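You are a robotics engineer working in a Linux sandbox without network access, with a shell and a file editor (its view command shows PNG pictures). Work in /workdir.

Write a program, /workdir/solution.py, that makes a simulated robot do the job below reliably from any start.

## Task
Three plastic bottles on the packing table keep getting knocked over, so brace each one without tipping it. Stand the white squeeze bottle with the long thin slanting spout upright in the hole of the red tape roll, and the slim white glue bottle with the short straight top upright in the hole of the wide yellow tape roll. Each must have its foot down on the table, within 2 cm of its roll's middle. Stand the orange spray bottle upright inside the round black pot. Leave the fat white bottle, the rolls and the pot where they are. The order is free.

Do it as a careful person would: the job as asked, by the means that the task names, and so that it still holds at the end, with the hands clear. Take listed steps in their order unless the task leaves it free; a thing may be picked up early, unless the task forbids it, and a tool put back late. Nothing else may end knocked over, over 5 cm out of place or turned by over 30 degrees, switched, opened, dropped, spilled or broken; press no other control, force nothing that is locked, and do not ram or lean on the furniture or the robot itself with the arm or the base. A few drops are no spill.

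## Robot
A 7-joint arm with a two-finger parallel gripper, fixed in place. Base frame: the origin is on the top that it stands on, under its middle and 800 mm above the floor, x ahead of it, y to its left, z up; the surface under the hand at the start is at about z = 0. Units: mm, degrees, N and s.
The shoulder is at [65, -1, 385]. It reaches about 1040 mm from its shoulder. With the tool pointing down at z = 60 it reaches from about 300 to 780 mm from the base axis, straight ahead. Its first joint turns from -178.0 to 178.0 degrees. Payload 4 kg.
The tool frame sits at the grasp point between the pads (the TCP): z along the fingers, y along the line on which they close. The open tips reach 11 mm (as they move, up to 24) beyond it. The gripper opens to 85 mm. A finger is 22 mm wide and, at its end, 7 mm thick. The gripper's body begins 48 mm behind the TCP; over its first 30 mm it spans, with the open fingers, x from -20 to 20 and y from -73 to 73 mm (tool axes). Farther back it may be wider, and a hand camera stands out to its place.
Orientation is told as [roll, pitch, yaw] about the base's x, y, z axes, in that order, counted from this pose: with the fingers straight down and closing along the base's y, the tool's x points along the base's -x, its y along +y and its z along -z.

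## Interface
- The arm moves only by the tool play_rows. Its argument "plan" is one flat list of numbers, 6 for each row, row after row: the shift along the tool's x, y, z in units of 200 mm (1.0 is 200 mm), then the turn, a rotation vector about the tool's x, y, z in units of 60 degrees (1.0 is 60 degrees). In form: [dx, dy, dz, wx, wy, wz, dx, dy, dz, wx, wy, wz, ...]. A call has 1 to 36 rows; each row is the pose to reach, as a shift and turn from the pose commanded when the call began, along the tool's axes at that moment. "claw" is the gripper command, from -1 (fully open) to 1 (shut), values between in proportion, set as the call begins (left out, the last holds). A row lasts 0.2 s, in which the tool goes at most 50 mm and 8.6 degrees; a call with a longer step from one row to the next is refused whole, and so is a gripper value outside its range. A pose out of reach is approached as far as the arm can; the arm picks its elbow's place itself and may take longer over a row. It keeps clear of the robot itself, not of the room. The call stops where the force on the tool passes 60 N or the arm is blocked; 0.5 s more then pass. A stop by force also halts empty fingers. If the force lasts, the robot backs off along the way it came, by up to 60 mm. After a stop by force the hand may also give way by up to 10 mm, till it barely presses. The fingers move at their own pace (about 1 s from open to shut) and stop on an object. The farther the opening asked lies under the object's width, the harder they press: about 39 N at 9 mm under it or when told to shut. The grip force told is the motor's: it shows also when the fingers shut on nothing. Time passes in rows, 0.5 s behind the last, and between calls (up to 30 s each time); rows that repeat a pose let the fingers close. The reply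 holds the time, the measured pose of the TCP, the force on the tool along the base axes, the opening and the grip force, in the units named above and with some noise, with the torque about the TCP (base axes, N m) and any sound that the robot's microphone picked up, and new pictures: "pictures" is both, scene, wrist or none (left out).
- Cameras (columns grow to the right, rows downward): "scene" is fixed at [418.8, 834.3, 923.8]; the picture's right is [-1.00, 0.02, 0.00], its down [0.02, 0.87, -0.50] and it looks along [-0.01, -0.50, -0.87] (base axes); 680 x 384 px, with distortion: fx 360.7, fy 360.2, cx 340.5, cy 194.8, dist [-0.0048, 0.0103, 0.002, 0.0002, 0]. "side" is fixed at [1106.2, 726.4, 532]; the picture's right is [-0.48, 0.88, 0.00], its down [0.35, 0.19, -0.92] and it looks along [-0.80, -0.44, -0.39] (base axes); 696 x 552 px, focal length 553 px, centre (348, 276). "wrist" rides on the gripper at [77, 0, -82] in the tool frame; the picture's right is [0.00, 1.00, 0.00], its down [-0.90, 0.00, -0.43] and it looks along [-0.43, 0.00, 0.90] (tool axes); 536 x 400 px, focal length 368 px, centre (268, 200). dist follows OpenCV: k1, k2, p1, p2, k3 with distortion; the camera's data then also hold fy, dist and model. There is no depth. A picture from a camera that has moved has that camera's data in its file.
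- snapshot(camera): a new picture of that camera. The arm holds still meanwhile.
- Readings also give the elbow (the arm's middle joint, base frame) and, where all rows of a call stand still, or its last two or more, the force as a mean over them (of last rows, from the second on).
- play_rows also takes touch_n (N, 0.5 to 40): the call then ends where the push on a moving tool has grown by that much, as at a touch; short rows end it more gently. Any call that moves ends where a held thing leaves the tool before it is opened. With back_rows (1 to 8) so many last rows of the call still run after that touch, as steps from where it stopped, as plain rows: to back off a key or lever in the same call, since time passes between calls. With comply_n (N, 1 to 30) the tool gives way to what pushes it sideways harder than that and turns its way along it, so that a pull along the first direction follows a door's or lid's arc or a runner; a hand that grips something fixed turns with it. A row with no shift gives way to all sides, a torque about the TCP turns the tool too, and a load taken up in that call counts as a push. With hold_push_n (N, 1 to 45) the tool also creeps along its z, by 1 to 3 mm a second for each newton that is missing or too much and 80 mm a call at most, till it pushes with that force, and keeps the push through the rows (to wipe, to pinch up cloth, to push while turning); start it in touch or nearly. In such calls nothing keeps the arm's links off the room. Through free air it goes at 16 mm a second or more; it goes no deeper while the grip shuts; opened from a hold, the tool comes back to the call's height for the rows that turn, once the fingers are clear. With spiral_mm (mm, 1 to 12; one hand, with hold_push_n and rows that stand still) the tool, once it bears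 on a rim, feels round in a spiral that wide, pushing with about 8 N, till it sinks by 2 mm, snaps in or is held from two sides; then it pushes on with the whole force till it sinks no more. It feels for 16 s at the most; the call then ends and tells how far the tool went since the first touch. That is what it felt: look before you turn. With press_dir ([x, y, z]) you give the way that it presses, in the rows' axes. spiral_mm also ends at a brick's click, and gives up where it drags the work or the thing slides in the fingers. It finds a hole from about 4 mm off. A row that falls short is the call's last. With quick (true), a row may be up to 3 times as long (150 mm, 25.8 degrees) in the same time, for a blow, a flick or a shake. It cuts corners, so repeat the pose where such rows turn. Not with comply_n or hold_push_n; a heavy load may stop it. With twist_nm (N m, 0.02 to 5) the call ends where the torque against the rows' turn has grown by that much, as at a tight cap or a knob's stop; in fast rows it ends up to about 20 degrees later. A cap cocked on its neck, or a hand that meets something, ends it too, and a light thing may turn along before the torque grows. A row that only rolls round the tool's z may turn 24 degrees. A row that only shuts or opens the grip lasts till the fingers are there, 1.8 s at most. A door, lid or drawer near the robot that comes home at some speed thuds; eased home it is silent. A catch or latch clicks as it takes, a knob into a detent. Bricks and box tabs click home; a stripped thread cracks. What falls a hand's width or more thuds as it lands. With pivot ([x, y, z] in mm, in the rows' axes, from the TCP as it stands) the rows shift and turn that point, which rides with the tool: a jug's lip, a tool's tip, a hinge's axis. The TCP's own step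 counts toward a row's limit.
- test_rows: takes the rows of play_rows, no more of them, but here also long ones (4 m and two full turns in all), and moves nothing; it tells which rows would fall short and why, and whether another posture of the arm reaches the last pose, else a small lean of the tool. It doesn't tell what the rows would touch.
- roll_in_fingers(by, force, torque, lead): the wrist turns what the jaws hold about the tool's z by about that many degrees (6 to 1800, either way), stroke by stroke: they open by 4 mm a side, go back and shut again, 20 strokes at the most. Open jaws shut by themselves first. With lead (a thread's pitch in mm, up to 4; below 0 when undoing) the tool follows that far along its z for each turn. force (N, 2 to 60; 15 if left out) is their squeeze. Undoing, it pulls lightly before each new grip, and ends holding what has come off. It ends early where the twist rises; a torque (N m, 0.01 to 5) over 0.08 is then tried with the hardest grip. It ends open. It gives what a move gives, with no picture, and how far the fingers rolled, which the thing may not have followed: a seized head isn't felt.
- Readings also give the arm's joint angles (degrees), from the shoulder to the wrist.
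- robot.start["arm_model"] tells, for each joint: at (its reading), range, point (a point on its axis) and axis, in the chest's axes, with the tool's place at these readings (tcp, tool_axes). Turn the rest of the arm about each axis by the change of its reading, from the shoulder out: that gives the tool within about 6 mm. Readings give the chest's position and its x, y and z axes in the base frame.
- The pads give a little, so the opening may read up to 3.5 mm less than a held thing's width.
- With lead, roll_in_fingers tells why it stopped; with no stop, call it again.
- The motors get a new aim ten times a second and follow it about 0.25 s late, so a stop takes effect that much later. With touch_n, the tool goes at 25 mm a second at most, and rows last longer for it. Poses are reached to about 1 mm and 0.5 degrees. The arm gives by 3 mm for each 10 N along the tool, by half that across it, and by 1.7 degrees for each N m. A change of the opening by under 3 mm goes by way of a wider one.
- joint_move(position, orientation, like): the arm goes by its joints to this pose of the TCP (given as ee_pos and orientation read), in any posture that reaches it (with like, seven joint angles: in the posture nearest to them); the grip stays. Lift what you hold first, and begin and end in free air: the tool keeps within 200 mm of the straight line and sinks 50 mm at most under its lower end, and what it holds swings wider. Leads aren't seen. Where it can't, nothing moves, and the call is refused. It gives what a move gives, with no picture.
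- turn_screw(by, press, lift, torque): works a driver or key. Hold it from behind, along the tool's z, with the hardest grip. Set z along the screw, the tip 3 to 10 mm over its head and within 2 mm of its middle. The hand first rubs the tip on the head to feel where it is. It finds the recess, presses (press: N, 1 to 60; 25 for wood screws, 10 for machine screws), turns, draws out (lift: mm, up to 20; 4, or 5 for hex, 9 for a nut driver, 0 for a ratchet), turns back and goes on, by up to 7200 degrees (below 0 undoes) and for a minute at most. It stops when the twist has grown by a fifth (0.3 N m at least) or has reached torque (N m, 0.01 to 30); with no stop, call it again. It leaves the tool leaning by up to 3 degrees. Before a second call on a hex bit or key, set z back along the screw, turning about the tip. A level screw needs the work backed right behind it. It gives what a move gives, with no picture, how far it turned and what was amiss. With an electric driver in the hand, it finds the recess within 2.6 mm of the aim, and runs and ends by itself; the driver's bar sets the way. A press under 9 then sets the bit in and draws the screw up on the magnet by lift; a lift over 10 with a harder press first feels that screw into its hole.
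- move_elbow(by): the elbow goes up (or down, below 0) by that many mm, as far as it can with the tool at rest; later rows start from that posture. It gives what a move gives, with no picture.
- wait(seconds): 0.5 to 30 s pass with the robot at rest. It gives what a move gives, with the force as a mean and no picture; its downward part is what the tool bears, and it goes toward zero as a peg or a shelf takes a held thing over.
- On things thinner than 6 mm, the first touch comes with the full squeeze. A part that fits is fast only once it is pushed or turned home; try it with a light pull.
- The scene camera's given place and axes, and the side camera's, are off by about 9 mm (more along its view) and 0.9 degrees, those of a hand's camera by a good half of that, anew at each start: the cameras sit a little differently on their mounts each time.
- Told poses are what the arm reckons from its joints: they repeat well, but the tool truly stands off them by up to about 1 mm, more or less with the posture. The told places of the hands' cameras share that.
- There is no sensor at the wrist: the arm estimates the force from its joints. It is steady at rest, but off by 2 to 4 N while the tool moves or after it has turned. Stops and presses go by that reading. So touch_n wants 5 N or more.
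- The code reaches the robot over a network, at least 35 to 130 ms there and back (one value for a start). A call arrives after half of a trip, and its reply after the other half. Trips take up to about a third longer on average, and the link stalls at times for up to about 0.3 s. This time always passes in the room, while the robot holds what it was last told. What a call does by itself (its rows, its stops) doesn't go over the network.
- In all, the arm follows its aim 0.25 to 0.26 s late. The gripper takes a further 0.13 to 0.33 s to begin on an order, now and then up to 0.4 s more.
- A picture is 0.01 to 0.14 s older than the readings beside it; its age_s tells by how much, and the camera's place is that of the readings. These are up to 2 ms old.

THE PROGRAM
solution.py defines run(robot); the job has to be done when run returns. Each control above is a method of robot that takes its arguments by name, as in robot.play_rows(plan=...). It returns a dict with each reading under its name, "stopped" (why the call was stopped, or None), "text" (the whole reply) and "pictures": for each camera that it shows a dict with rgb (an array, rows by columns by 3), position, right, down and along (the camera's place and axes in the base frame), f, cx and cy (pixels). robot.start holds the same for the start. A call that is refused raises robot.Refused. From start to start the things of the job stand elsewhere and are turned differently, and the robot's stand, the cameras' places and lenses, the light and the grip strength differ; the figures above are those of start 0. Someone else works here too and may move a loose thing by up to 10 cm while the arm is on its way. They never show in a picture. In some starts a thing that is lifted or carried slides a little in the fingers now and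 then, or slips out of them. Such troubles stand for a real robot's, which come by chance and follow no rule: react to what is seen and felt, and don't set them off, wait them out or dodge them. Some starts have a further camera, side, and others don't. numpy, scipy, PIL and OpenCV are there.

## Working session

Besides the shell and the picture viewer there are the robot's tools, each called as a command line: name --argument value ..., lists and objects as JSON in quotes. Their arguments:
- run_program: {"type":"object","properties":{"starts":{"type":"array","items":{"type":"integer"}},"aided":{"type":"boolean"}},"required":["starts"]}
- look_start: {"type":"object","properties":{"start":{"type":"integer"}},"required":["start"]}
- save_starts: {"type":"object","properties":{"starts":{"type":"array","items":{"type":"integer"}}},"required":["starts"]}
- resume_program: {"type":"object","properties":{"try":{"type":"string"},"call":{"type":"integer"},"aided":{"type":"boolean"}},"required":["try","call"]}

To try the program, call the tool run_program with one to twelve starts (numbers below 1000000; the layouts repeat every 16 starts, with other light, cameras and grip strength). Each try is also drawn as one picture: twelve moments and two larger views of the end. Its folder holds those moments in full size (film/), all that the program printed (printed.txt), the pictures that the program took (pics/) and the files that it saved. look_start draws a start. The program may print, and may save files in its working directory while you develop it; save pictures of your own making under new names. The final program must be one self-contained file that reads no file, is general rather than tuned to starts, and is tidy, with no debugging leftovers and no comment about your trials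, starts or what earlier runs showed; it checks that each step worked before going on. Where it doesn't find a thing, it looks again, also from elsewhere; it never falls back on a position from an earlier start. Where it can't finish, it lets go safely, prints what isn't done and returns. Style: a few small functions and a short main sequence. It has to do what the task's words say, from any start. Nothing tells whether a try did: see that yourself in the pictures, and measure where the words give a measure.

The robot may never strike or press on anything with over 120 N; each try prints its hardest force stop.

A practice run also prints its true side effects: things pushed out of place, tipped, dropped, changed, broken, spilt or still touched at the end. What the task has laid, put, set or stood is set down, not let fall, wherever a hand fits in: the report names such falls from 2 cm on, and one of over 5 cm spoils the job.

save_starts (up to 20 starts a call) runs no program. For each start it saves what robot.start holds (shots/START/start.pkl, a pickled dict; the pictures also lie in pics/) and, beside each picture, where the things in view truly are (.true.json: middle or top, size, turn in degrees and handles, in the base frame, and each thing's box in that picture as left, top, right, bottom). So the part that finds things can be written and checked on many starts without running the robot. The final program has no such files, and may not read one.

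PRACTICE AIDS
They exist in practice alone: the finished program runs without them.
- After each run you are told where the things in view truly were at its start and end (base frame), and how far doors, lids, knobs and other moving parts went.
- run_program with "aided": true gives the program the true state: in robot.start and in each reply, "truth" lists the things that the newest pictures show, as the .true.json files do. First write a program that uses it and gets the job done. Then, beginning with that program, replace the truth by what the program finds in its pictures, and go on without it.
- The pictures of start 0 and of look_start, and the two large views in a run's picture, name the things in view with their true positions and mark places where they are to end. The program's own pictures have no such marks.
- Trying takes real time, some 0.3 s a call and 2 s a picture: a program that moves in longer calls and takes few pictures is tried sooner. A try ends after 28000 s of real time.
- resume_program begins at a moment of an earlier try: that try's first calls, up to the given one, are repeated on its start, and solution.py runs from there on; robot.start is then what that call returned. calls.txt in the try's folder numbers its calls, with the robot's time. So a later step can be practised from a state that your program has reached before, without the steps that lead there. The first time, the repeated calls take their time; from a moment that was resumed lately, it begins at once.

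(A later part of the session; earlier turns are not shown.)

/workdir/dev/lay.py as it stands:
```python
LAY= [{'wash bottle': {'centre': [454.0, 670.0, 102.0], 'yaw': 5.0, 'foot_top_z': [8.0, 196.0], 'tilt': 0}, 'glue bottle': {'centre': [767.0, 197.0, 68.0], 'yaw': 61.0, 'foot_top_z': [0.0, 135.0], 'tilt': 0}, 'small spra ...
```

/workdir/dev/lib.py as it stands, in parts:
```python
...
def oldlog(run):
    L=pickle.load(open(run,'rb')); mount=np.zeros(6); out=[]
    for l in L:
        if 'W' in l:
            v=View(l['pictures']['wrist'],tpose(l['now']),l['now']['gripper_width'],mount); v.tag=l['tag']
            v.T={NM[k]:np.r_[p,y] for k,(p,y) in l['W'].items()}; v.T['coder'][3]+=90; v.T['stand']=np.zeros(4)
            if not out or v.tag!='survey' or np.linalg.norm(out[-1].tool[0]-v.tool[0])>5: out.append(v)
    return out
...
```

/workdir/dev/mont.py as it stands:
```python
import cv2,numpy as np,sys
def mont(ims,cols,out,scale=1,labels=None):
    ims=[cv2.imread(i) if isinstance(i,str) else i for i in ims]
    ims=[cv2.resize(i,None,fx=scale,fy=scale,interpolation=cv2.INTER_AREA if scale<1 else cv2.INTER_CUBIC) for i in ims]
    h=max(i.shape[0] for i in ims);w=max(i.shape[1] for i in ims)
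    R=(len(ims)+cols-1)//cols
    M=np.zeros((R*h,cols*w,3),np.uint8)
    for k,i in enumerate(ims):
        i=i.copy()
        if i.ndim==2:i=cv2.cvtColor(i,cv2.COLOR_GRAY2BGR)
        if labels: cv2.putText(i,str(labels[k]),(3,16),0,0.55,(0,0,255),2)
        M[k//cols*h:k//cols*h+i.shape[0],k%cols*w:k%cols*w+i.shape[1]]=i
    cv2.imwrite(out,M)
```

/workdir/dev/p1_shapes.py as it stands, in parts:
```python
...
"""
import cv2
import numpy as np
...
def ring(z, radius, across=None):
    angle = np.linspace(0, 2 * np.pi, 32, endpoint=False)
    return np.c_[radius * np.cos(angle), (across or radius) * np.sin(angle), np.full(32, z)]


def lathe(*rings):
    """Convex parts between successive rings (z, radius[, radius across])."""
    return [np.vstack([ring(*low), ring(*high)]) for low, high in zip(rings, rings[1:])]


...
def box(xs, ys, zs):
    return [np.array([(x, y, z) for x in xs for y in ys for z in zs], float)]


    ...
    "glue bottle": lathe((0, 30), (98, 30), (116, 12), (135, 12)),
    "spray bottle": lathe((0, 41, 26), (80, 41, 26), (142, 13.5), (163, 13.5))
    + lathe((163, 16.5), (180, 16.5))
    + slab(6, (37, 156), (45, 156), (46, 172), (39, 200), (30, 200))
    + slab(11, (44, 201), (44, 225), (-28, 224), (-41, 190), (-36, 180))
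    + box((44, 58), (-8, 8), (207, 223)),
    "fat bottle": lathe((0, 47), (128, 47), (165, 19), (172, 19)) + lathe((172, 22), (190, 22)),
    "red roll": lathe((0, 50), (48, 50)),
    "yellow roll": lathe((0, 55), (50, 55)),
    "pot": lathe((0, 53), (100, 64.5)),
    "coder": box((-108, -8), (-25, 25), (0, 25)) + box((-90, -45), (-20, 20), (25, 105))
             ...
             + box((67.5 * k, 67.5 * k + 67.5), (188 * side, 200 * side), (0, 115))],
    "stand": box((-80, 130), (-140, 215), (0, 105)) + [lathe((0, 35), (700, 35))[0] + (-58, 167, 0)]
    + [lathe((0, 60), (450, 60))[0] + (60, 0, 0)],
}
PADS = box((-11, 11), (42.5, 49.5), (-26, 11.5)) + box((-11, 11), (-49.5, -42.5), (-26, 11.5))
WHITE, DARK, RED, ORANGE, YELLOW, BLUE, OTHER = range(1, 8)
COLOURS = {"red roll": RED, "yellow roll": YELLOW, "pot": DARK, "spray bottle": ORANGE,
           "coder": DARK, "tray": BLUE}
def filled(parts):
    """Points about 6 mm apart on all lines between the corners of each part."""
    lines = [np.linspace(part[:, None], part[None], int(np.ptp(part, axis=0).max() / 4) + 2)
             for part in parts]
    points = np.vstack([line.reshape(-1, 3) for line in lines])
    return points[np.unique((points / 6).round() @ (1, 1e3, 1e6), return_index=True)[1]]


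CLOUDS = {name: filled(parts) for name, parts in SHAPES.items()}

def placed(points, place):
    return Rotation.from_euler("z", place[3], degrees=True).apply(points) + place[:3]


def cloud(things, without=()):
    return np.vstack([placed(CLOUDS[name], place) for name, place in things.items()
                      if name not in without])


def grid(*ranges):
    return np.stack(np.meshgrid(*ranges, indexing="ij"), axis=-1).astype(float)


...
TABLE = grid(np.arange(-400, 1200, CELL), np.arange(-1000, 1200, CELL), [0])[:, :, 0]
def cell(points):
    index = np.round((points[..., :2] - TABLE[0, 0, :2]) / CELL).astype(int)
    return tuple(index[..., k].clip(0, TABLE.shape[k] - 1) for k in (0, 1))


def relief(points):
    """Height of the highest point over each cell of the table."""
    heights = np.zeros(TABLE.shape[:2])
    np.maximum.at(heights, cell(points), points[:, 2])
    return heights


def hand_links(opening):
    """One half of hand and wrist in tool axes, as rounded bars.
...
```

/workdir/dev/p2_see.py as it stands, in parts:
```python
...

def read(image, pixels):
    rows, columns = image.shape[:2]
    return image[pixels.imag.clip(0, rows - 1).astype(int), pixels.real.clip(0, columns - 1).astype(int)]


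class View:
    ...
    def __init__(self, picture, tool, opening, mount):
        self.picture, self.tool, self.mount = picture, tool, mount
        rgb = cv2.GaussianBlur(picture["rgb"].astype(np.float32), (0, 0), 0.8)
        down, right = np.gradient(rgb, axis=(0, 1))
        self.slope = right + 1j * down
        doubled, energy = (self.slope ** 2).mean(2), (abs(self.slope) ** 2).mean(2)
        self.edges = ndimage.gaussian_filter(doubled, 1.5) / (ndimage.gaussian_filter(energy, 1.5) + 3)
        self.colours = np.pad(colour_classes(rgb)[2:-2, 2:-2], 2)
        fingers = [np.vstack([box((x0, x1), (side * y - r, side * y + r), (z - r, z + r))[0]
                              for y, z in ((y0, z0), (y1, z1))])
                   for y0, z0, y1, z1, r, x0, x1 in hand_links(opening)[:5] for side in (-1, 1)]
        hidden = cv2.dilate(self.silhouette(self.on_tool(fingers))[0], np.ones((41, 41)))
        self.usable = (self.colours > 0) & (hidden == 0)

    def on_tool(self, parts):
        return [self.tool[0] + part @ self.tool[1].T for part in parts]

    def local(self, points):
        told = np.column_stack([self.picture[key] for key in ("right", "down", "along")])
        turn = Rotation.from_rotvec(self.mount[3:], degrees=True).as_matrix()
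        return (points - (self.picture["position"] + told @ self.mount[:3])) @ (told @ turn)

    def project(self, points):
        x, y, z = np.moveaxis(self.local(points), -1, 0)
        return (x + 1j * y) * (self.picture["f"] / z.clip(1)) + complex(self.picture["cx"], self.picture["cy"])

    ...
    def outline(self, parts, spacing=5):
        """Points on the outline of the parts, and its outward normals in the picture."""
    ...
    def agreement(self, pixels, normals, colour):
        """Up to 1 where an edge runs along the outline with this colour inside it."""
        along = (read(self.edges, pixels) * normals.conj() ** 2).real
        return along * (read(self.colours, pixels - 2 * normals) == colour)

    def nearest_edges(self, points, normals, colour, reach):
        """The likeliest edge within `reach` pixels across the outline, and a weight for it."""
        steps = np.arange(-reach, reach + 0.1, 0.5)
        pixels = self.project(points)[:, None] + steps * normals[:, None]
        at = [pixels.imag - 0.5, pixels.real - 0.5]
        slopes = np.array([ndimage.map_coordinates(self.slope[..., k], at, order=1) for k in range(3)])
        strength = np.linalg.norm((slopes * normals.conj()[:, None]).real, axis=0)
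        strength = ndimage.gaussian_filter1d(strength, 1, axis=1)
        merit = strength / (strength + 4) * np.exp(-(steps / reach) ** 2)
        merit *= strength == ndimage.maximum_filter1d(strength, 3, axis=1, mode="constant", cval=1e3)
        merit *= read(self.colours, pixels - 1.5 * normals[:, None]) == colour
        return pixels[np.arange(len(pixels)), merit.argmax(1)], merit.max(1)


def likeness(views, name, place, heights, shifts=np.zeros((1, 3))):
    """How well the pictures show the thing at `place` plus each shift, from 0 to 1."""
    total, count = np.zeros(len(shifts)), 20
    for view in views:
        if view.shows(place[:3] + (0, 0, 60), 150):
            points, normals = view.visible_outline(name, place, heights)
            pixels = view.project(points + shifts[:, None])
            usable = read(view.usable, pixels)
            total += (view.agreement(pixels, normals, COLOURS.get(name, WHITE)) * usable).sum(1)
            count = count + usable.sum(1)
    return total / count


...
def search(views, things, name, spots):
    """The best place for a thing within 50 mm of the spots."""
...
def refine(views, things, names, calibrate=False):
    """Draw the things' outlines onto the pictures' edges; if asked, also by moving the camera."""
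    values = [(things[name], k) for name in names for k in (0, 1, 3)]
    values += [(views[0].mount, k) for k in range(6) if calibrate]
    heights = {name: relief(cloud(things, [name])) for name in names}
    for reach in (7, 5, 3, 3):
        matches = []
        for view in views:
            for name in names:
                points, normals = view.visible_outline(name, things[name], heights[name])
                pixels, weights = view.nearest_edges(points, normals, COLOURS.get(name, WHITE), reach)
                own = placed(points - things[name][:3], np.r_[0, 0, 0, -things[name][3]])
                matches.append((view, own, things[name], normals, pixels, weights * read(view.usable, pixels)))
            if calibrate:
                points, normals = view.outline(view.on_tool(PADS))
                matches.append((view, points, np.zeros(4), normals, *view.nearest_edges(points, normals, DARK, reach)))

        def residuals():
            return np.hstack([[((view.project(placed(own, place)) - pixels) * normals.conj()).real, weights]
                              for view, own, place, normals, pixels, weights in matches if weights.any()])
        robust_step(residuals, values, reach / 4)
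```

View /workdir/v/t3.png

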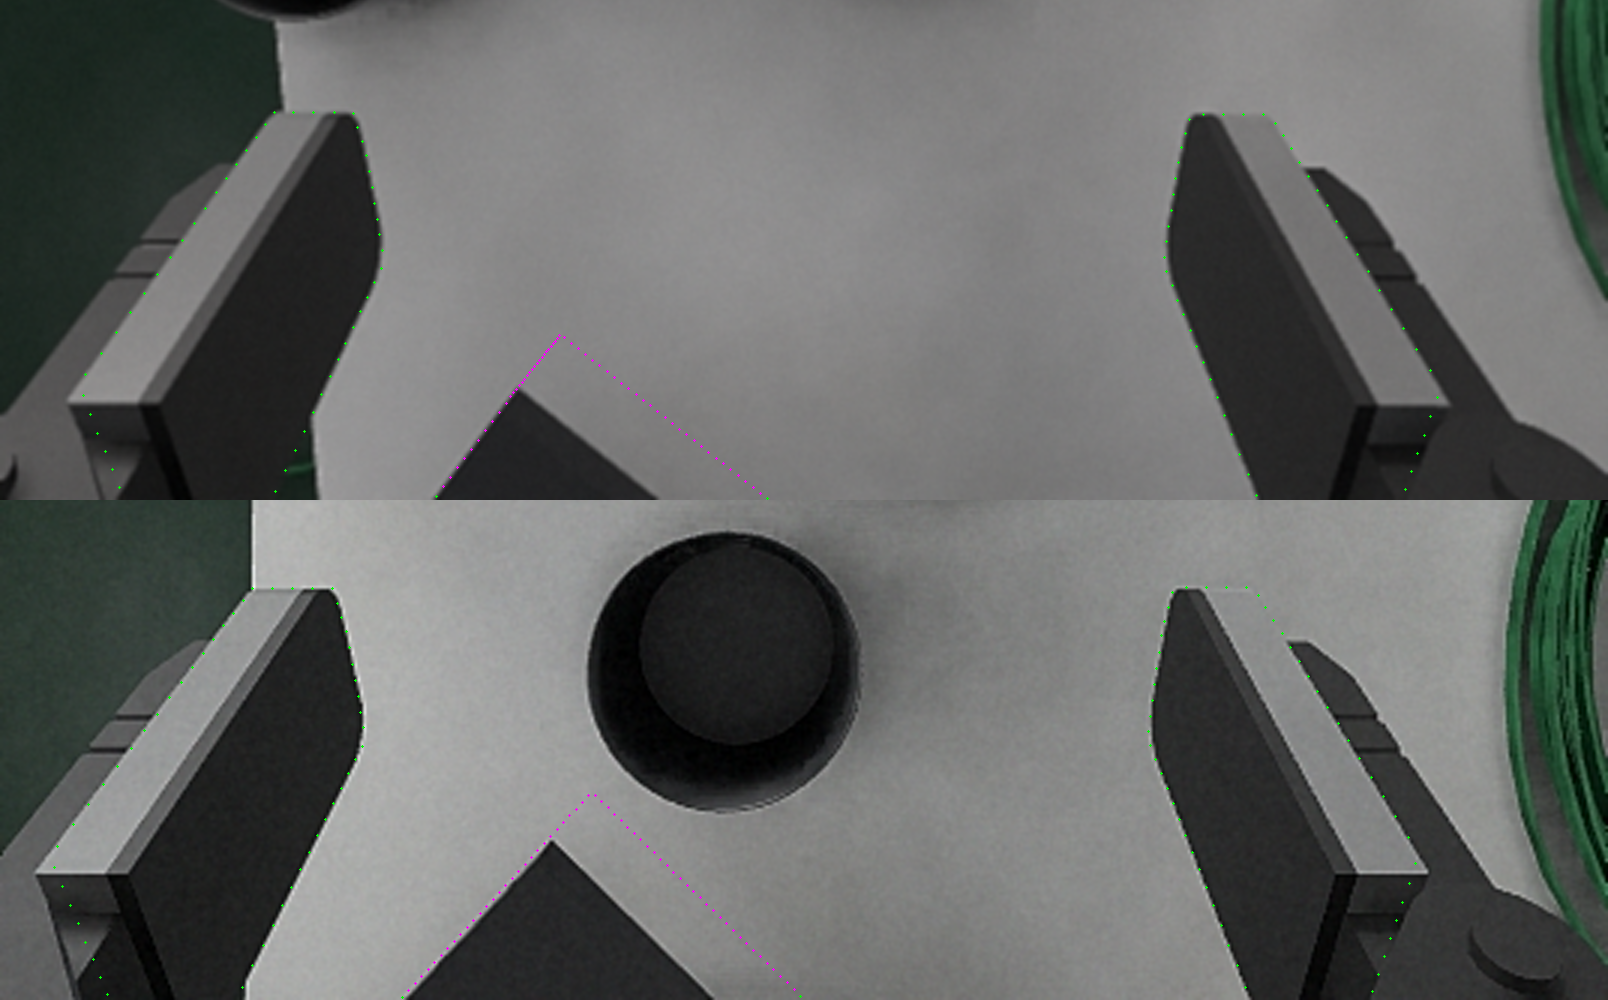

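```bash
cd /workdir/dev; python3 - <<'E'
import re
s=open('p1_shapes.py').read()
s=s.replace('PADS = box((-11, 11), (42.5, 49.5), (-26, 11.5)) + box((-11, 11), (-49.5, -42.5), (-26, 11.5))','PADS = [box((-10.6, 9.2), (42.4 * side, 50.4 * side), (-24, 10.3))[0] for side in (-1, 1)]')
s=s.replace('WHITE, DARK, RED, ORANGE, YELLOW, BLUE, OTHER = range(1, 8)','WHITE, DARK, RED, ORANGE, YELLOW, BLUE, OTHER, ANY = 1, 2, 4, 8, 16, 32, 64, 127')
s=s.replace('lathe((0, 50), (48, 50))','lathe((0, 49.3), (48, 49.3))').replace('lathe((0, 55), (50, 55))','lathe((0, 54.6), (50, 54.6))').replace('lathe((0, 53), (100, 64.5))','lathe((0, 53), (100, 64))')
s=s.replace('(80, 41, 26), (142, 13.5)','(80, 41, 26), (140, 13.5)').replace('(44, 225), (-28, 224)','(44, 224), (-27, 222)').replace('(-140, 215), (0, 105)','(-140, 200), (0, 105)')
open('p1_shapes.py','w').write(s)
s=open('p2_see.py').read()
s=s.replace('(read(self.colours, pixels - 2 * normals) == colour)','(read(self.colours, pixels - 2 * normals) & colour > 0)')
s=s.replace('merit *= read(self.colours, pixels - 1.5 * normals[:, None]) == colour','merit *= read(self.colours, pixels - 1.5 * normals[:, None]) & np.c_[colour] > 0')
s=s.replace('view.agreement(pixels, normals, COLOURS.get(name, WHITE))','view.agreement(pixels, normals, tint(name, points))').replace('normals, COLOURS.get(name, WHITE), reach)','normals, tint(name, points), reach)').replace('normals, DARK, reach','normals, ANY, reach')
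s=s.replace('def read(','''def tint(name, points):
    """The colours that a thing may have at these points; the spray bottle's head is white."""
    return COLOURS.get(name, WHITE) | WHITE * (name == "spray bottle") * (points[:, 2] > 182)


def read(''')
s+='''def locate_camera(views):
    """Shift the camera until the open fingers lie where the pictures show them."""
    line = np.arange(-15, 16)
    shifts, total = grid(line, line, line).reshape(-1, 3), 0
    for view in views:
        points, normals = view.outline(view.on_tool(PADS), 4)
        total = total + view.agreement(view.project(points - (shifts @ view.told.T)[:, None]), normals, ANY).sum(1)
    views[0].mount[:3] += shifts[total.argmax()]


'''
s=s.replace('''        told = np.column_stack([self.picture[key] for key in ("right", "down", "along")])
''','').replace('+ told @ self.mount[:3])) @ (told @ turn)','+ self.told @ self.mount[:3])) @ (self.told @ turn)').replace('''tool, mount
''','''tool, mount
        self.told = np.column_stack([picture[key] for key in ("right", "down", "along")])
''')
open('p2_see.py','w').write(s)
E
cat > t9.py <<'E'
from lib import *
M=pickle.load(open('mounts.pkl','rb'))
SP=TABLE[::10,::10].reshape(-1,3); r=np.hypot(SP[:,0]-60,SP[:,1]); SP=SP[(r>200)&(r<1080)]
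for run in sorted(M)[int(sys.argv[1])::2]:
    S=[v for v in oldlog(run) if v.tag=='survey']; T=S[-1].T; t=time.time()
    locate_camera(S); W={'stand':np.zeros(4)}; sc={}
    for n in ['red roll','yellow roll','pot','spray bottle','cal','tray','coder','fat bottle','squeeze bottle','glue bottle','cal']:
        if n=='cal': refine(S,W,[n for n in W if n not in('stand','tray','coder')],True); continue
        f=search(S,W,n,SP+[0,0,8*(n in('fat bottle','squeeze bottle'))]); 
        if not f: continue
        W[n]=f[0][1]; sc[n]=(f[0][0],max([a for a,p in f if np.linalg.norm((p-W[n])[:2])>40]+[0]))
    print(run[8:-8],len(S),'%.0fs'%(time.time()-t),(S[0].mount-M[run]).round(1),'\n  ',' '.join('%s %.0f/%.0f e%.1f%s|'%(n[:3],100*sc[n][0],100*sc[n][1],np.linalg.norm((W[n]-T[n])[:2]),' y%.0f'%((W[n][3]-T[n][3]+180)%360-180) if n[:2] in('sq','sp','co','tr') else '') for n in sc))
E
export OMP_NUM_THREADS=1 OPENBLAS_NUM_THREADS=1; python3 t9.py 0 > /tmp/a & python3 t9.py 1 > /tmp/b; wait; cat /tmp/a /tmp/b
```

```text
007_start0 5 55s [ 0.6 -1.   0.2 -0.3 -0.1  0. ] 
   red 83/6 e2.8| yel 80/8 e3.2| pot 88/33 e2.3| spr 45/19 e1.7 y-0| tra 55/0 e252.0 y-2| cod 59/0 e4.1 y1| fat 57/45 e3.0| squ 48/42 e4.3 y-3| glu 60/49 e2.8|
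007_start2 5 71s [ 0.6 -1.3  1.1 -0.4 -0.3 -0.1] 
   red 83/0 e4.0| yel 74/0 e5.5| pot 83/0 e3.3| spr 56/12 e6.4 y1| tra 51/0 e246.3 y2| cod 69/0 e5.1 y1| fat 46/36 e3.0| squ 59/34 e618.9 y-8| glu 73/37 e3.3|
007_start4 5 59s [-1.9  0.   0.5 -0.2  0.3 -0.1] 
   red 81/11 e3.0| yel 79/8 e2.1| pot 72/42 e3.0| spr 43/0 e2.2 y1| tra 57/0 e262.6 y-2| cod 54/45 e5.0 y178| fat 56/38 e2.5| squ 51/43 e421.4 y15| glu 67/41 e2.2|
008_start0 5 51s [ 1.  -0.3 -0.2 -0.2 -0.1  0. ] 
   red 87/5 e2.4| yel 80/8 e2.3| pot 83/46 e2.1| spr 39/24 e1.3 y-0| tra 56/0 e250.0 y-179| cod 49/38 e2.2 y1| fat 55/49 e1.7| squ 50/48 e3.0 y-3| glu 55/42 e1.3|
008_start10 5 65s [ 1.1 -2.3 -0.5 -0.5 -0.2 -0.1] 
   red 85/8 e3.6| yel 76/7 e3.1| pot 85/43 e2.9| spr 45/0 e3.6 y-1| tra 61/0 e254.2 y1| cod 66/0 e3.6 y1| fat 58/38 e2.6| squ 49/47 e4.6 y-4| glu 60/45 e3.0|
008_start13 5 53s [ 0.4 -3.1 -0.2 -0.4 -0.  -0.1] 
   red 85/10 e2.3| yel 76/8 e1.8| pot 80/39 e2.2| spr 48/21 e0.5 y1| tra 54/53 e256.2 y-2| cod 63/6 e2.2 y1| fat 42/41 e0.3| squ 48/44 e2.1 y-2| glu 52/49 e1.9|
008_start15 5 58s [-0.9  5.7  2.4  0.6  0.1 -0.1] 
   red 78/6 e1.0| yel 60/0 e1.0| pot 71/47 e0.3| spr 40/22 e0.6 y1| tra 55/0 e262.7 y1| cod 52/27 e17.2 y178| fat 49/40 e1.3| squ 63/38 e629.8 y-14| glu 69/36 e2.7|
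008_start6 5 62s [-1.8 -1.1  1.4 -0.2  0.1 -0.1] 
   red 79/8 e1.3| yel 70/8 e0.7| pot 68/40 e1.6| spr 24/22 e21.2 y-35| tra 63/0 e260.6 y-1| cod 69/5 e5.0 y-1| fat 49/49 e0.2| squ 47/38 e487.4 y112| glu 55/49 e295.8|
008_start9 5 60s [ 0.4  0.   1.3  0.  -0.1 -0.1] 
   red 74/4 e0.6| yel 66/12 e1.5| pot 78/50 e0.4| spr 55/0 e2.1 y-1| tra 62/0 e262.0 y-1| cod 58/30 e4.1 y-2| fat 54/48 e0.2| squ 61/46 e609.8 y-5| glu 69/44 e0.6|
007_start1 5 60s [ 1.2  0.4 -0.8 -0.  -0.3 -0.1] 
   red 77/7 e2.2| yel 57/11 e2.5| pot 85/45 e1.6| spr 60/15 e2.5 y-1| tra 56/0 e7.5 y-1| cod 54/31 e2.2 y1| fat 78/33 e2.0| squ 50/44 e3.2 y-2| glu 60/36 e0.9|
007_start3 5 59s [ 1.1 -0.3  1.5 -0.1  0.1  0.1] 
   red 80/9 e2.0| yel 67/0 e1.2| pot 85/48 e0.9| spr 50/13 e2.8 y-2| tra 57/0 e8.7 y-1| cod 59/34 e3.0 y1| fat 70/44 e2.4| squ 55/48 e773.4 y-11| glu 66/41 e3.1|
007_start5 5 67s [-1.7  0.2  0.5  0.2  0.1  0. ] 
   red 86/8 e1.9| yel 77/0 e2.0| pot 86/48 e2.0| spr 57/13 e2.9 y0| tra 61/0 e272.7 y-1| cod 62/35 e3.0 y-1| fat 51/33 e3.4| squ 57/42 e723.1 y6| glu 71/40 e3.1|
008_start1 5 57s [ 1.7  0.9 -0.2 -0.1 -0.4 -0.3] 
   red 80/10 e3.6| yel 60/11 e3.9| pot 89/48 e2.1| spr 58/16 e3.9 y-1| tra 54/0 e7.3 y-1| cod 55/42 e4.0 y-1| fat 76/30 e4.2| squ 43/40 e786.5 y-40| glu 35/26 e120.2|
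008_start12 5 59s [ 1.5  0.5  0.2 -0.  -0.1 -0. ] 
   red 78/0 e0.9| yel 57/11 e1.6| pot 83/49 e1.0| spr 57/0 e2.8 y1| tra 64/0 e266.3 y-2| cod 56/37 e3.2 y-2| fat 55/43 e1.2| squ 56/47 e539.8 y-2| glu 75/43 e0.5|
008_start14 2 24s [ 1.4  0.8 -0.3 -0.3 -0.  -0.1] 
   red 81/10 e4.4| yel 15/8 e4.3| pot 79/17 e3.8| spr 29/19 e6.4 y-1| tra 61/56 e255.8 y-180| cod 51/8 e24.4 y173| fat 54/39 e4.6| squ 41/38 e476.6 y-160| glu 32/23 e400.5|
008_start5 5 63s [-1.7  0.5  0.5  0.2  0.1  0. ] 
   red 86/7 e1.8| yel 78/0 e1.8| pot 80/40 e1.7| spr 56/13 e3.2 y0| tra 61/0 e264.2 y-1| cod 70/0 e9.8 y1| fat 51/37 e3.1| squ 60/44 e721.3 y7| glu 66/41 e3.4|
008_start8 5 68s [ 0.5 -1.  -0.2 -0.3 -0.1 -0.1] 
   red 81/8 e3.8| yel 75/8 e2.8| pot 87/53 e2.4| spr 55/17 e2.6 y0| tra 60/0 e261.9 y-2| cod 72/27 e3.2 y-1| fat 59/44 e2.4| squ 55/48 e617.1 y-1| glu 77/38 e1.2|
```

```bash
cd /workdir/dev; python3 - <<'E'
s=open('p1_shapes.py').read()
s=s.replace('''    return Rotation.from_euler("z", place[3], degrees=True).apply(points) + place[:3]
''','''    return points @ turned((0, 0, place[3])).T + place[:3]
''').replace('def placed(','''def turned(vector):
    return cv2.Rodrigues(np.radians(vector))[0]


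def placed(''')
s=s.replace('''    "stand": box((-80, 130), (-140, 200), (0, 105)) + [lathe((0, 35), (700, 35))[0] + (-58, 167, 0)]
    + [lathe((0, 60), (450, 60))[0] + (60, 0, 0)],''','''    "stand": [box((x, x + 30), (-140, 200), [105])[0] for x in range(-80, 130, 30)]
    + [ring(z, 35)[::4] + (-58, 167, 0) for z in range(100, 700, 20)]
    + [ring(z, 60)[::4] + (60, 0, 0) for z in range(100, 460, 20)],''')
s+='''def hand_parts(links):
    return [np.vstack([box((x0, x1), (side * y - r, side * y + r), (z - r, z + r))[0]
                       for y, z in ((y0, z0), (y1, z1))])
            for y0, z0, y1, z1, r, x0, x1 in links for side in (-1, 1)]


'''
open('p1_shapes.py','w').write(s)
s=open('p2_see.py').read()
a=s.index('        fingers = [np'); b=s.index('        hidden =')
s=s[:a]+'        fingers = hand_parts(hand_links(opening)[:5])\n'+s[b:]
s=s.replace('''        turn = Rotation.from_rotvec(self.mount[3:], degrees=True).as_matrix()
        return (points - (self.picture["position"] + self.told @ self.mount[:3])) @ (self.told @ turn)''','''        origin = self.picture["position"] + self.told @ self.mount[:3]
        return (points - origin) @ (self.told @ turned(self.mount[3:]))''')
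open('p2_see.py','w').write(s)
E
cat > p3_plan.py <<'E'
# ---------------------------------------------------------------- planning

SHOULDER = np.array([60.0, 0, 385])
UPPER_ARM, FOREARM, HAND = 420.8, 314.4, 309.5
UP = np.array([0, 0, 1.0])
BACK_OFF, TRAVEL_HEIGHT = 90, 370

# Where the fingers hold a bottle: height over its foot, how far beyond the TCP its axis
# lies, opening on the way in and out, width held, and the tool's lean from the vertical.
Hold = namedtuple("Hold", "height depth opening width tilt")
HOLDS = {
    "squeeze bottle": [Hold(125, 14, 48, 31, tilt) for tilt in (45, 55, 64, 67, 70)],
    "glue bottle": [Hold(76, 5, 85, 59, tilt) for tilt in (45, 52, 59, 66, 73)],
    "spray bottle": [Hold(206, depth, 85, 22, tilt) for tilt in (30, 42, 54, 66, 76) for depth in (6, 16)],
}


def azimuth(points):
    return np.degrees(np.arctan2(points[..., 1], points[..., 0] - SHOULDER[0]))


def apart(a, b):
    return np.linalg.norm(a[..., :2] - b[..., :2], axis=-1)


def wrapped(angle, period=360):
    return (angle + period / 2) % period - period / 2


def tool_axes(heading, tilt):
    """The tool leans from straight down toward `heading`, with the camera on top."""
    turn = Rotation.from_rotvec(np.multiply.outer(heading, UP), degrees=True).as_matrix()
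    return turn @ turned((0, -tilt, 0)) * (1, -1, -1)


def holding(foot, heading, hold):
    """The tool's pose when it holds a bottle whose foot is there."""
    axes = tool_axes(heading, hold.tilt)
    return foot[..., :3] + hold.height * UP - hold.depth * axes[..., 2], axes


def backed(pose, distance=BACK_OFF):
    return pose[0] - distance * pose[1][:, 2], pose[1]


def raised(pose):
    return np.r_[pose[0][:2], max(pose[0][2], TRAVEL_HEIGHT)], pose[1]


def posture(position, axes):
    """Joint angles with the elbow up, and whether they are comfortably within range."""
    wrist = position - HAND * axes[..., 2]
    out, up = apart(wrist, SHOULDER), wrist[..., 2] - SHOULDER[2]
    span = np.hypot(out, up).clip(200, 730)
    elbow = np.degrees(np.arccos((span ** 2 - UPPER_ARM ** 2 - FOREARM ** 2) / (2 * UPPER_ARM * FOREARM)))
    lean = np.degrees(np.arctan2(out, up) - np.arcsin(FOREARM * np.sin(np.radians(elbow)) / span))
    forearm = Rotation.from_euler("yz", np.stack([lean + elbow, azimuth(wrist)], -1), degrees=True)
    roll, bend, spin = (forearm.inv() * Rotation.from_matrix(axes * (-1, -1, 1))).as_euler("ZYZ", degrees=True).T
    joints = np.stack([azimuth(wrist), lean, 0 * lean, elbow, -roll, bend, -spin], -1)
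    return joints, (out > 275) & (span < 722) & (abs(azimuth(wrist)) < 103) & (bend < 110)


def clearance(points, pose, opening):
    """The least distance from the hand to the points, up to 30 mm."""
    local = (points - pose[0]) @ pose[1]
    local[:, 1] = abs(local[:, 1])
    local = local[(local[:, 0] > -90) & (local[:, 1] < 105) & (local[:, 2] < 55)]
    links = hand_links(opening)[:, None]
    offset, bar = local[:, 1:] - links[..., :2], links[..., 2:4] - links[..., :2]
    share = ((offset * bar).sum(-1) / (bar * bar).sum(-1)).clip(0, 1)
    beside = np.linalg.norm(offset - share[..., None] * bar, axis=-1) - links[..., 4]
    over = np.maximum(links[..., 5] - local[:, 0], local[:, 0] - links[..., 6])
    return np.hypot(beside.clip(0), over.clip(0)).min(initial=30)


def best_heading(obstacles, name, place, hold, picking):
    """(cost, heading) of the hand's best way to a bottle at this place, or from it."""
    obstacles = obstacles[(obstacles[:, 2] > hold.height - 60) & (apart(obstacles, place) < 500)]
    options = [(np.inf, 0)]
    for swing in range(-135, 136, 3 if picking else 9):
        heading = azimuth(place) + swing
        pose = holding(place, heading, hold)
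        askew = abs(wrapped(heading - place[3], 180)) if picking and name == "spray bottle" else 0
        if askew > 55 or not all(posture(*p)[1] for p in (pose, backed(pose), raised(backed(pose)))):
            continue
        way = [backed(pose, distance) for distance in (0, 20, 50, BACK_OFF)]
        above = [(p + rise * UP, axes) for p, axes in way[::3] for rise in (35, 70)]
        room = min(clearance(obstacles, p, hold.opening) for p in way + above)
        own = min(clearance(placed(CLOUDS[name], place), p, hold.opening) for p in way) if picking else 30
        if room > 2 and own > 1:
            options.append((60 / room + 25 / own + abs(swing) / 60 + (askew / 15) ** 2, heading))
    return min(options)


def plan_grasp(things, name, goal):
    """The hold and the two headings that leave the hand most room, or None."""
    obstacles, plans = cloud(things, [name]), []
    for hold in HOLDS[name]:
        pick_cost, pick = best_heading(obstacles, name, things[name], hold, True)
        put_cost, put = best_heading(obstacles, name, goal, hold, False)
        plans.append((pick_cost + put_cost + hold.tilt / 30 + hold.depth / 8, hold, pick, put))
    cost, *plan = min(plans)
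    return plan if cost < np.inf else None


def underside(name, yaw, hold):
    """The lowest points of hand and bottle together, from the bottle's foot at heading 0."""
    position, axes = holding(np.zeros(3), 0, hold)
    hand = position + filled(hand_parts(hand_links(hold.width))) @ axes.T
    points = np.vstack([hand, placed(CLOUDS[name], np.r_[0, 0, 0, yaw])])
    points = points[points[:, 2].argsort()]
    return points[np.unique((points[:, :2] / 20).round(), axis=0, return_index=True)[1]]


def cheapest_path(costs, start, end):
    """Indices of the cheapest way through a three-dimensional array of costs."""
    steps = grid(*[(-1, 0, 1)] * 3).astype(int)
    lengths = np.linalg.norm(steps, axis=-1)
    costs = np.pad(costs, 1, constant_values=1e9)
    total, before = np.full(costs.shape, 1e9), None
    total[tuple(end + 1)] = 0
    while not np.array_equal(total, before):
        total, before = np.minimum(total, ndimage.grey_erosion(total, structure=-lengths) + costs), total
    path = [start + 1]
    while total[tuple(path[-1])] > 0:
        options = path[-1] + steps.reshape(-1, 3)
        path.append(options[(total[tuple(options.T)] + lengths.ravel()).argmin()])
    return np.array(path) - 1


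def plan_route(heights, bare, load, hold, start, end, margin):
    """Poses that carry `load` from start to end, both [x, y, z, heading] of the foot.

    The way stays low and over bare table where it can, and clears the rest by `margin`.
    """
    ends = np.array([[*p[:2], wrapped(p[3] - azimuth(p))] for p in (start, end)])
    pitch = np.array([20, 20, 12])
    low, high = np.r_[ends[:, :2].min(0) - 200, -156], np.r_[ends[:, :2].max(0) + 200, 168]
    states = grid(*map(np.arange, low, high, pitch))
    feet, swings = states.reshape(-1, 3) * (1, 1, 0), states[..., 2].ravel()
    headings = azimuth(feet) + swings
    turns = Rotation.from_rotvec(np.outer(headings, UP), degrees=True).as_matrix()
    heights, lift = ndimage.maximum_filter(heights, 5), np.zeros(len(feet))
    for point in load:
        lift = np.maximum(lift, heights[cell(feet + turns @ point)] - point[2])
    joints, reachable = posture(*holding(feet + np.outer(lift + margin, UP), headings, hold))
    costs = 0.1 + 4 * ~bare[cell(feet)] + lift / 60 + (joints[:, 5] < 20) + 500 * (~reachable | (lift > 240))
    path = cheapest_path(costs.reshape(states.shape[:3]), *np.round((ends - low) / pitch).astype(int))
    lift = lift.reshape(states.shape[:3])[tuple(np.pad(path, ((1, 1), (0, 0)), "edge").T)]
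    way = np.vstack([ends[0], ndimage.gaussian_filter1d(low + path * pitch, 0.8, axis=0), ends[1]])
    feet = np.c_[way[:, :2], ndimage.grey_dilation(lift, structure=[-60, -30, 0, 0, 0, -30, -60]) + margin]
    return list(zip(*holding(feet, azimuth(feet) + way[:, 2], hold)))


E
sed -i 's/^import cv2/from collections import namedtuple\n\nimport cv2/' p1_shapes.py
cat >> lib.py <<'E'
TN={'wash bottle':'squeeze bottle','glue bottle':'glue bottle','small spray bottle':'spray bottle','tape roll':'red roll','roll of packing tape':'yellow roll','slop pot':'pot','hand coder':'coder','alcohol bottle':'fat bottle','sorting tray':'tray'}
def from_truth(T):
    W={}
    for n,t in T.items():
        if n in TN and 'centre' in t:
            k=TN[n]; y=t['yaw']+{'sq':180,'sp':180,'co':90}.get(k[:2],0)
            W[k]=np.r_[placed(np.array([-{'sq':20,'sp':8.5}.get(k[:2],0),0,0]),np.r_[t['centre'][:2],t['foot_top_z'][0],y]),y]
    return W
def layout(i):
    from lay import LAY
    W=from_truth(LAY[i]); w=W['squeeze bottle']-[0,0,0,185]
    W['fat bottle']=np.r_[placed(np.array([35,-92,0]),w),0]; W['tray']=np.r_[placed(np.array([109,-96,-8]),w),w[3]-135]; W['stand']=np.zeros(4)
    return W
E
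cat > t10.py <<'E'
from lib import *
ims=[]
for i in range(int(sys.argv[1]),16,2):
    W=layout(i)
    if 'pot' not in W: continue
    im=cv2.cvtColor(cv2.resize((255-relief(cloud(W)).clip(0,255)).astype(np.uint8),None,fx=4,fy=4,interpolation=0),cv2.COLOR_GRAY2BGR); o=''
    for n,h,col in (('squeeze bottle','red roll',(0,0,255)),('spray bottle','pot',(0,140,255)),('glue bottle','yellow roll',(255,0,0))):
        t=time.time(); goal=W[h]+[0,0,4*(h=='pot'),0]
        p=plan_grasp(W,n,goal)
        if not p: o+=' NONE|'; continue
        hold,pick,put=p; t1=time.time(); ob=cloud(W,[n]); H=relief(ob)
        r=plan_route(H,ndimage.distance_transform_edt(H==0)>5,underside(n,0 if n[1]=='p' else W[n][3]-pick,hold),hold,np.r_[W[n][:3],pick],np.r_[goal[:3],put],25)
        q,ok=posture(np.array([x[0] for x in r]),np.array([x[1] for x in r]))
        ps=holding(W[n],pick,hold)
        o+=' t%d d%d %d>%d rel%d cl%.0f/%.0f/%.0f z%d %s q5 %d>%d q7 %d>%d|'%(hold.tilt,hold.depth,pick-azimuth(W[n]),put-azimuth(goal),wrapped(W[n][3]-pick),clearance(ob,ps,hold.opening),clearance(placed(CLOUDS[n],W[n]),ps,hold.opening),clearance(ob,holding(goal,put,hold),hold.opening),max(x[0][2] for x in r)-hold.height,'' if ok.all() else 'UNREACH',*np.unwrap(q[:,4],period=360)[[0,-1]],*np.unwrap(q[:,6],period=360)[[0,-1]])
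        f=lambda P:tuple(((P[:2]-TABLE[0,0,:2])/2.5+2).astype(int)[::-1].tolist())
        for k,(P,R) in enumerate(r):
            cv2.circle(im,f(P),2 if P[2]-hold.height<45 else 4,col,-1)
            if k in(0,len(r)//2,len(r)-1): cv2.line(im,f(P),f(P-HAND*R[:,2]),col,1)
        W[n]=np.r_[goal[:3],W[n][3]-pick+put]
    print(i,o,'%.0f+%.0f'%(t1-t,time.time()-t1)); ims.append(im[120:580,(330 if i!=14 else 130):][:,:450][::-1,::-1])
mont(ims,4,f'../v/t10_{sys.argv[1]}.png')
E
export OMP_NUM_THREADS=1 OPENBLAS_NUM_THREADS=1; python3 t10.py 0 > /tmp/a & python3 t10.py 1 > /tmp/b; wait; cat /tmp/a /tmp/b
```

```text
0  t67 d14 -57>90 rel-176 cl12/7/30 z186  q5 72>310 q7 -108>-205| t30 d6 -63>-72 rel-1 cl30/27/30 z130  q5 38>32 q7 -103>-123| t45 d5 0>36 rel45 cl30/12/14 z78  q5 180>253 q7 -180>-203| 3+0
2  t67 d14 -54>-72 rel-175 cl12/7/30 z166  q5 72>66 q7 -102>-146| t66 d6 -45>36 rel-50 cl30/8/30 z127  q5 70>259 q7 -93>-200| t45 d5 96>9 rel54 cl30/12/14 z107  q5 -39>-136 q7 131>146| 4+0
4  t67 d14 -57>-36 rel-176 cl12/7/30 z166  q5 72>112 q7 -109>-181| t30 d6 33>71 rel1 cl30/27/30 z130  q5 -42>-33 q7 77>121| t45 d5 75>-27 rel85 cl26/13/14 z78  q5 -47>-236 q7 111>198| 3+0
6  t67 d14 -60>-27 rel-176 cl12/7/30 z228  q5 69>129 q7 -100>-176| t30 d6 17>54 rel-177 cl30/19/30 z130  q5 -13>-38 q7 27>102| t45 d5 0>-9 rel-84 cl30/13/14 z78  q5 -180>-197 q7 180>183| 3+0
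8  t67 d14 -54>72 rel-175 cl12/7/30 z168  q5 75>294 q7 -114>-205| t30 d6 -39>-72 rel-2 cl30/27/30 z130  q5 25>33 q7 -56>-122| t45 d5 0>-18 rel-68 cl30/13/14 z78  q5 180>143 q7 -180>-169| 3+0
10  t67 d14 -57>62 rel-176 cl12/7/30 z180  q5 72>285 q7 -108>-208| t54 d6 66>45 rel20 cl30/21/30 z143  q5 -56>-75 q7 101>140| t45 d5 0>-54 rel-58 cl30/12/14 z78  q5 0>79 q7 0>-148| 2+0
12  t67 d14 -54>-81 rel-175 cl12/7/30 z168  q5 75>46 q7 -114>-173| t42 d6 36>-27 rel-177 cl30/10/30 z129  q5 -35>68 q7 58>-100| t45 d5 0>-63 rel153 cl30/13/14 z78  q5 -180>-293 q7 180>216| 3+0
14  t67 d14 -54>-27 rel-176 cl12/7/30 z228  q5 77>127 q7 -119>-176| t42 d6 -42>-54 rel-8 cl30/24/30 z129  q5 38>53 q7 -66>-126| t45 d5 0>-18 rel77 cl30/13/14 z78  q5 180>139 q7 -180>-164| 2+0
1  t64 d14 -39>0 rel160 cl9/4/30 z168  q5 67>180 q7 -86>-180| t30 d6 -48>-63 rel-1 cl30/27/30 z130  q5 28>36 q7 -68>-114| t45 d5 0>99 rel118 cl30/12/14 z127  q5 -180>-38 q7 180>132| 3+0
3  t67 d14 -54>-27 rel-178 cl11/7/30 z180  q5 70>129 q7 -98>-178| t66 d6 -33>63 rel-33 cl30/14/30 z127  q5 71>308 q7 -87>-195| t45 d5 0>-99 rel-154 cl30/13/14 z78  q5 0>38 q7 0>-142| 2+0
5  t67 d14 -60>-27 rel-176 cl12/7/30 z180  q5 69>129 q7 -102>-180| t30 d6 0>62 rel-178 cl30/19/30 z130  q5 0>-36 q7 0>113| t45 d5 0>-54 rel-177 cl30/12/14 z78  q5 180>78 q7 -180>-148| 2+1
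9  t64 d14 -30>98 rel160 cl9/5/30 z146  q5 104>319 q7 -133>-200| t30 d6 -48>0 rel-9 cl30/26/30 z130  q5 27>0 q7 -66>0| t45 d5 51>-99 rel-13 cl30/13/14 z78  q5 -82>-321 q7 144>214| 3+0
13  t64 d14 -36>-9 rel160 cl9/5/30 z146  q5 84>162 q7 -111>-177| t30 d6 -39>54 rel177 cl30/19/30 z130  q5 26>-38 q7 -58>102| t45 d5 0>-54 rel99 cl30/13/14 z78  q5 180>74 q7 -180>-139| 2+0
15  t67 d14 -57>-63 rel-176 cl12/7/30 z168  q5 72>73 q7 -109>-159| t30 d6 24>72 rel0 cl30/27/30 z130  q5 -24>-33 q7 46>122| t45 d5 87>0 rel69 cl30/13/14 z107  q5 -45>-180 q7 139>180| 3+0
```

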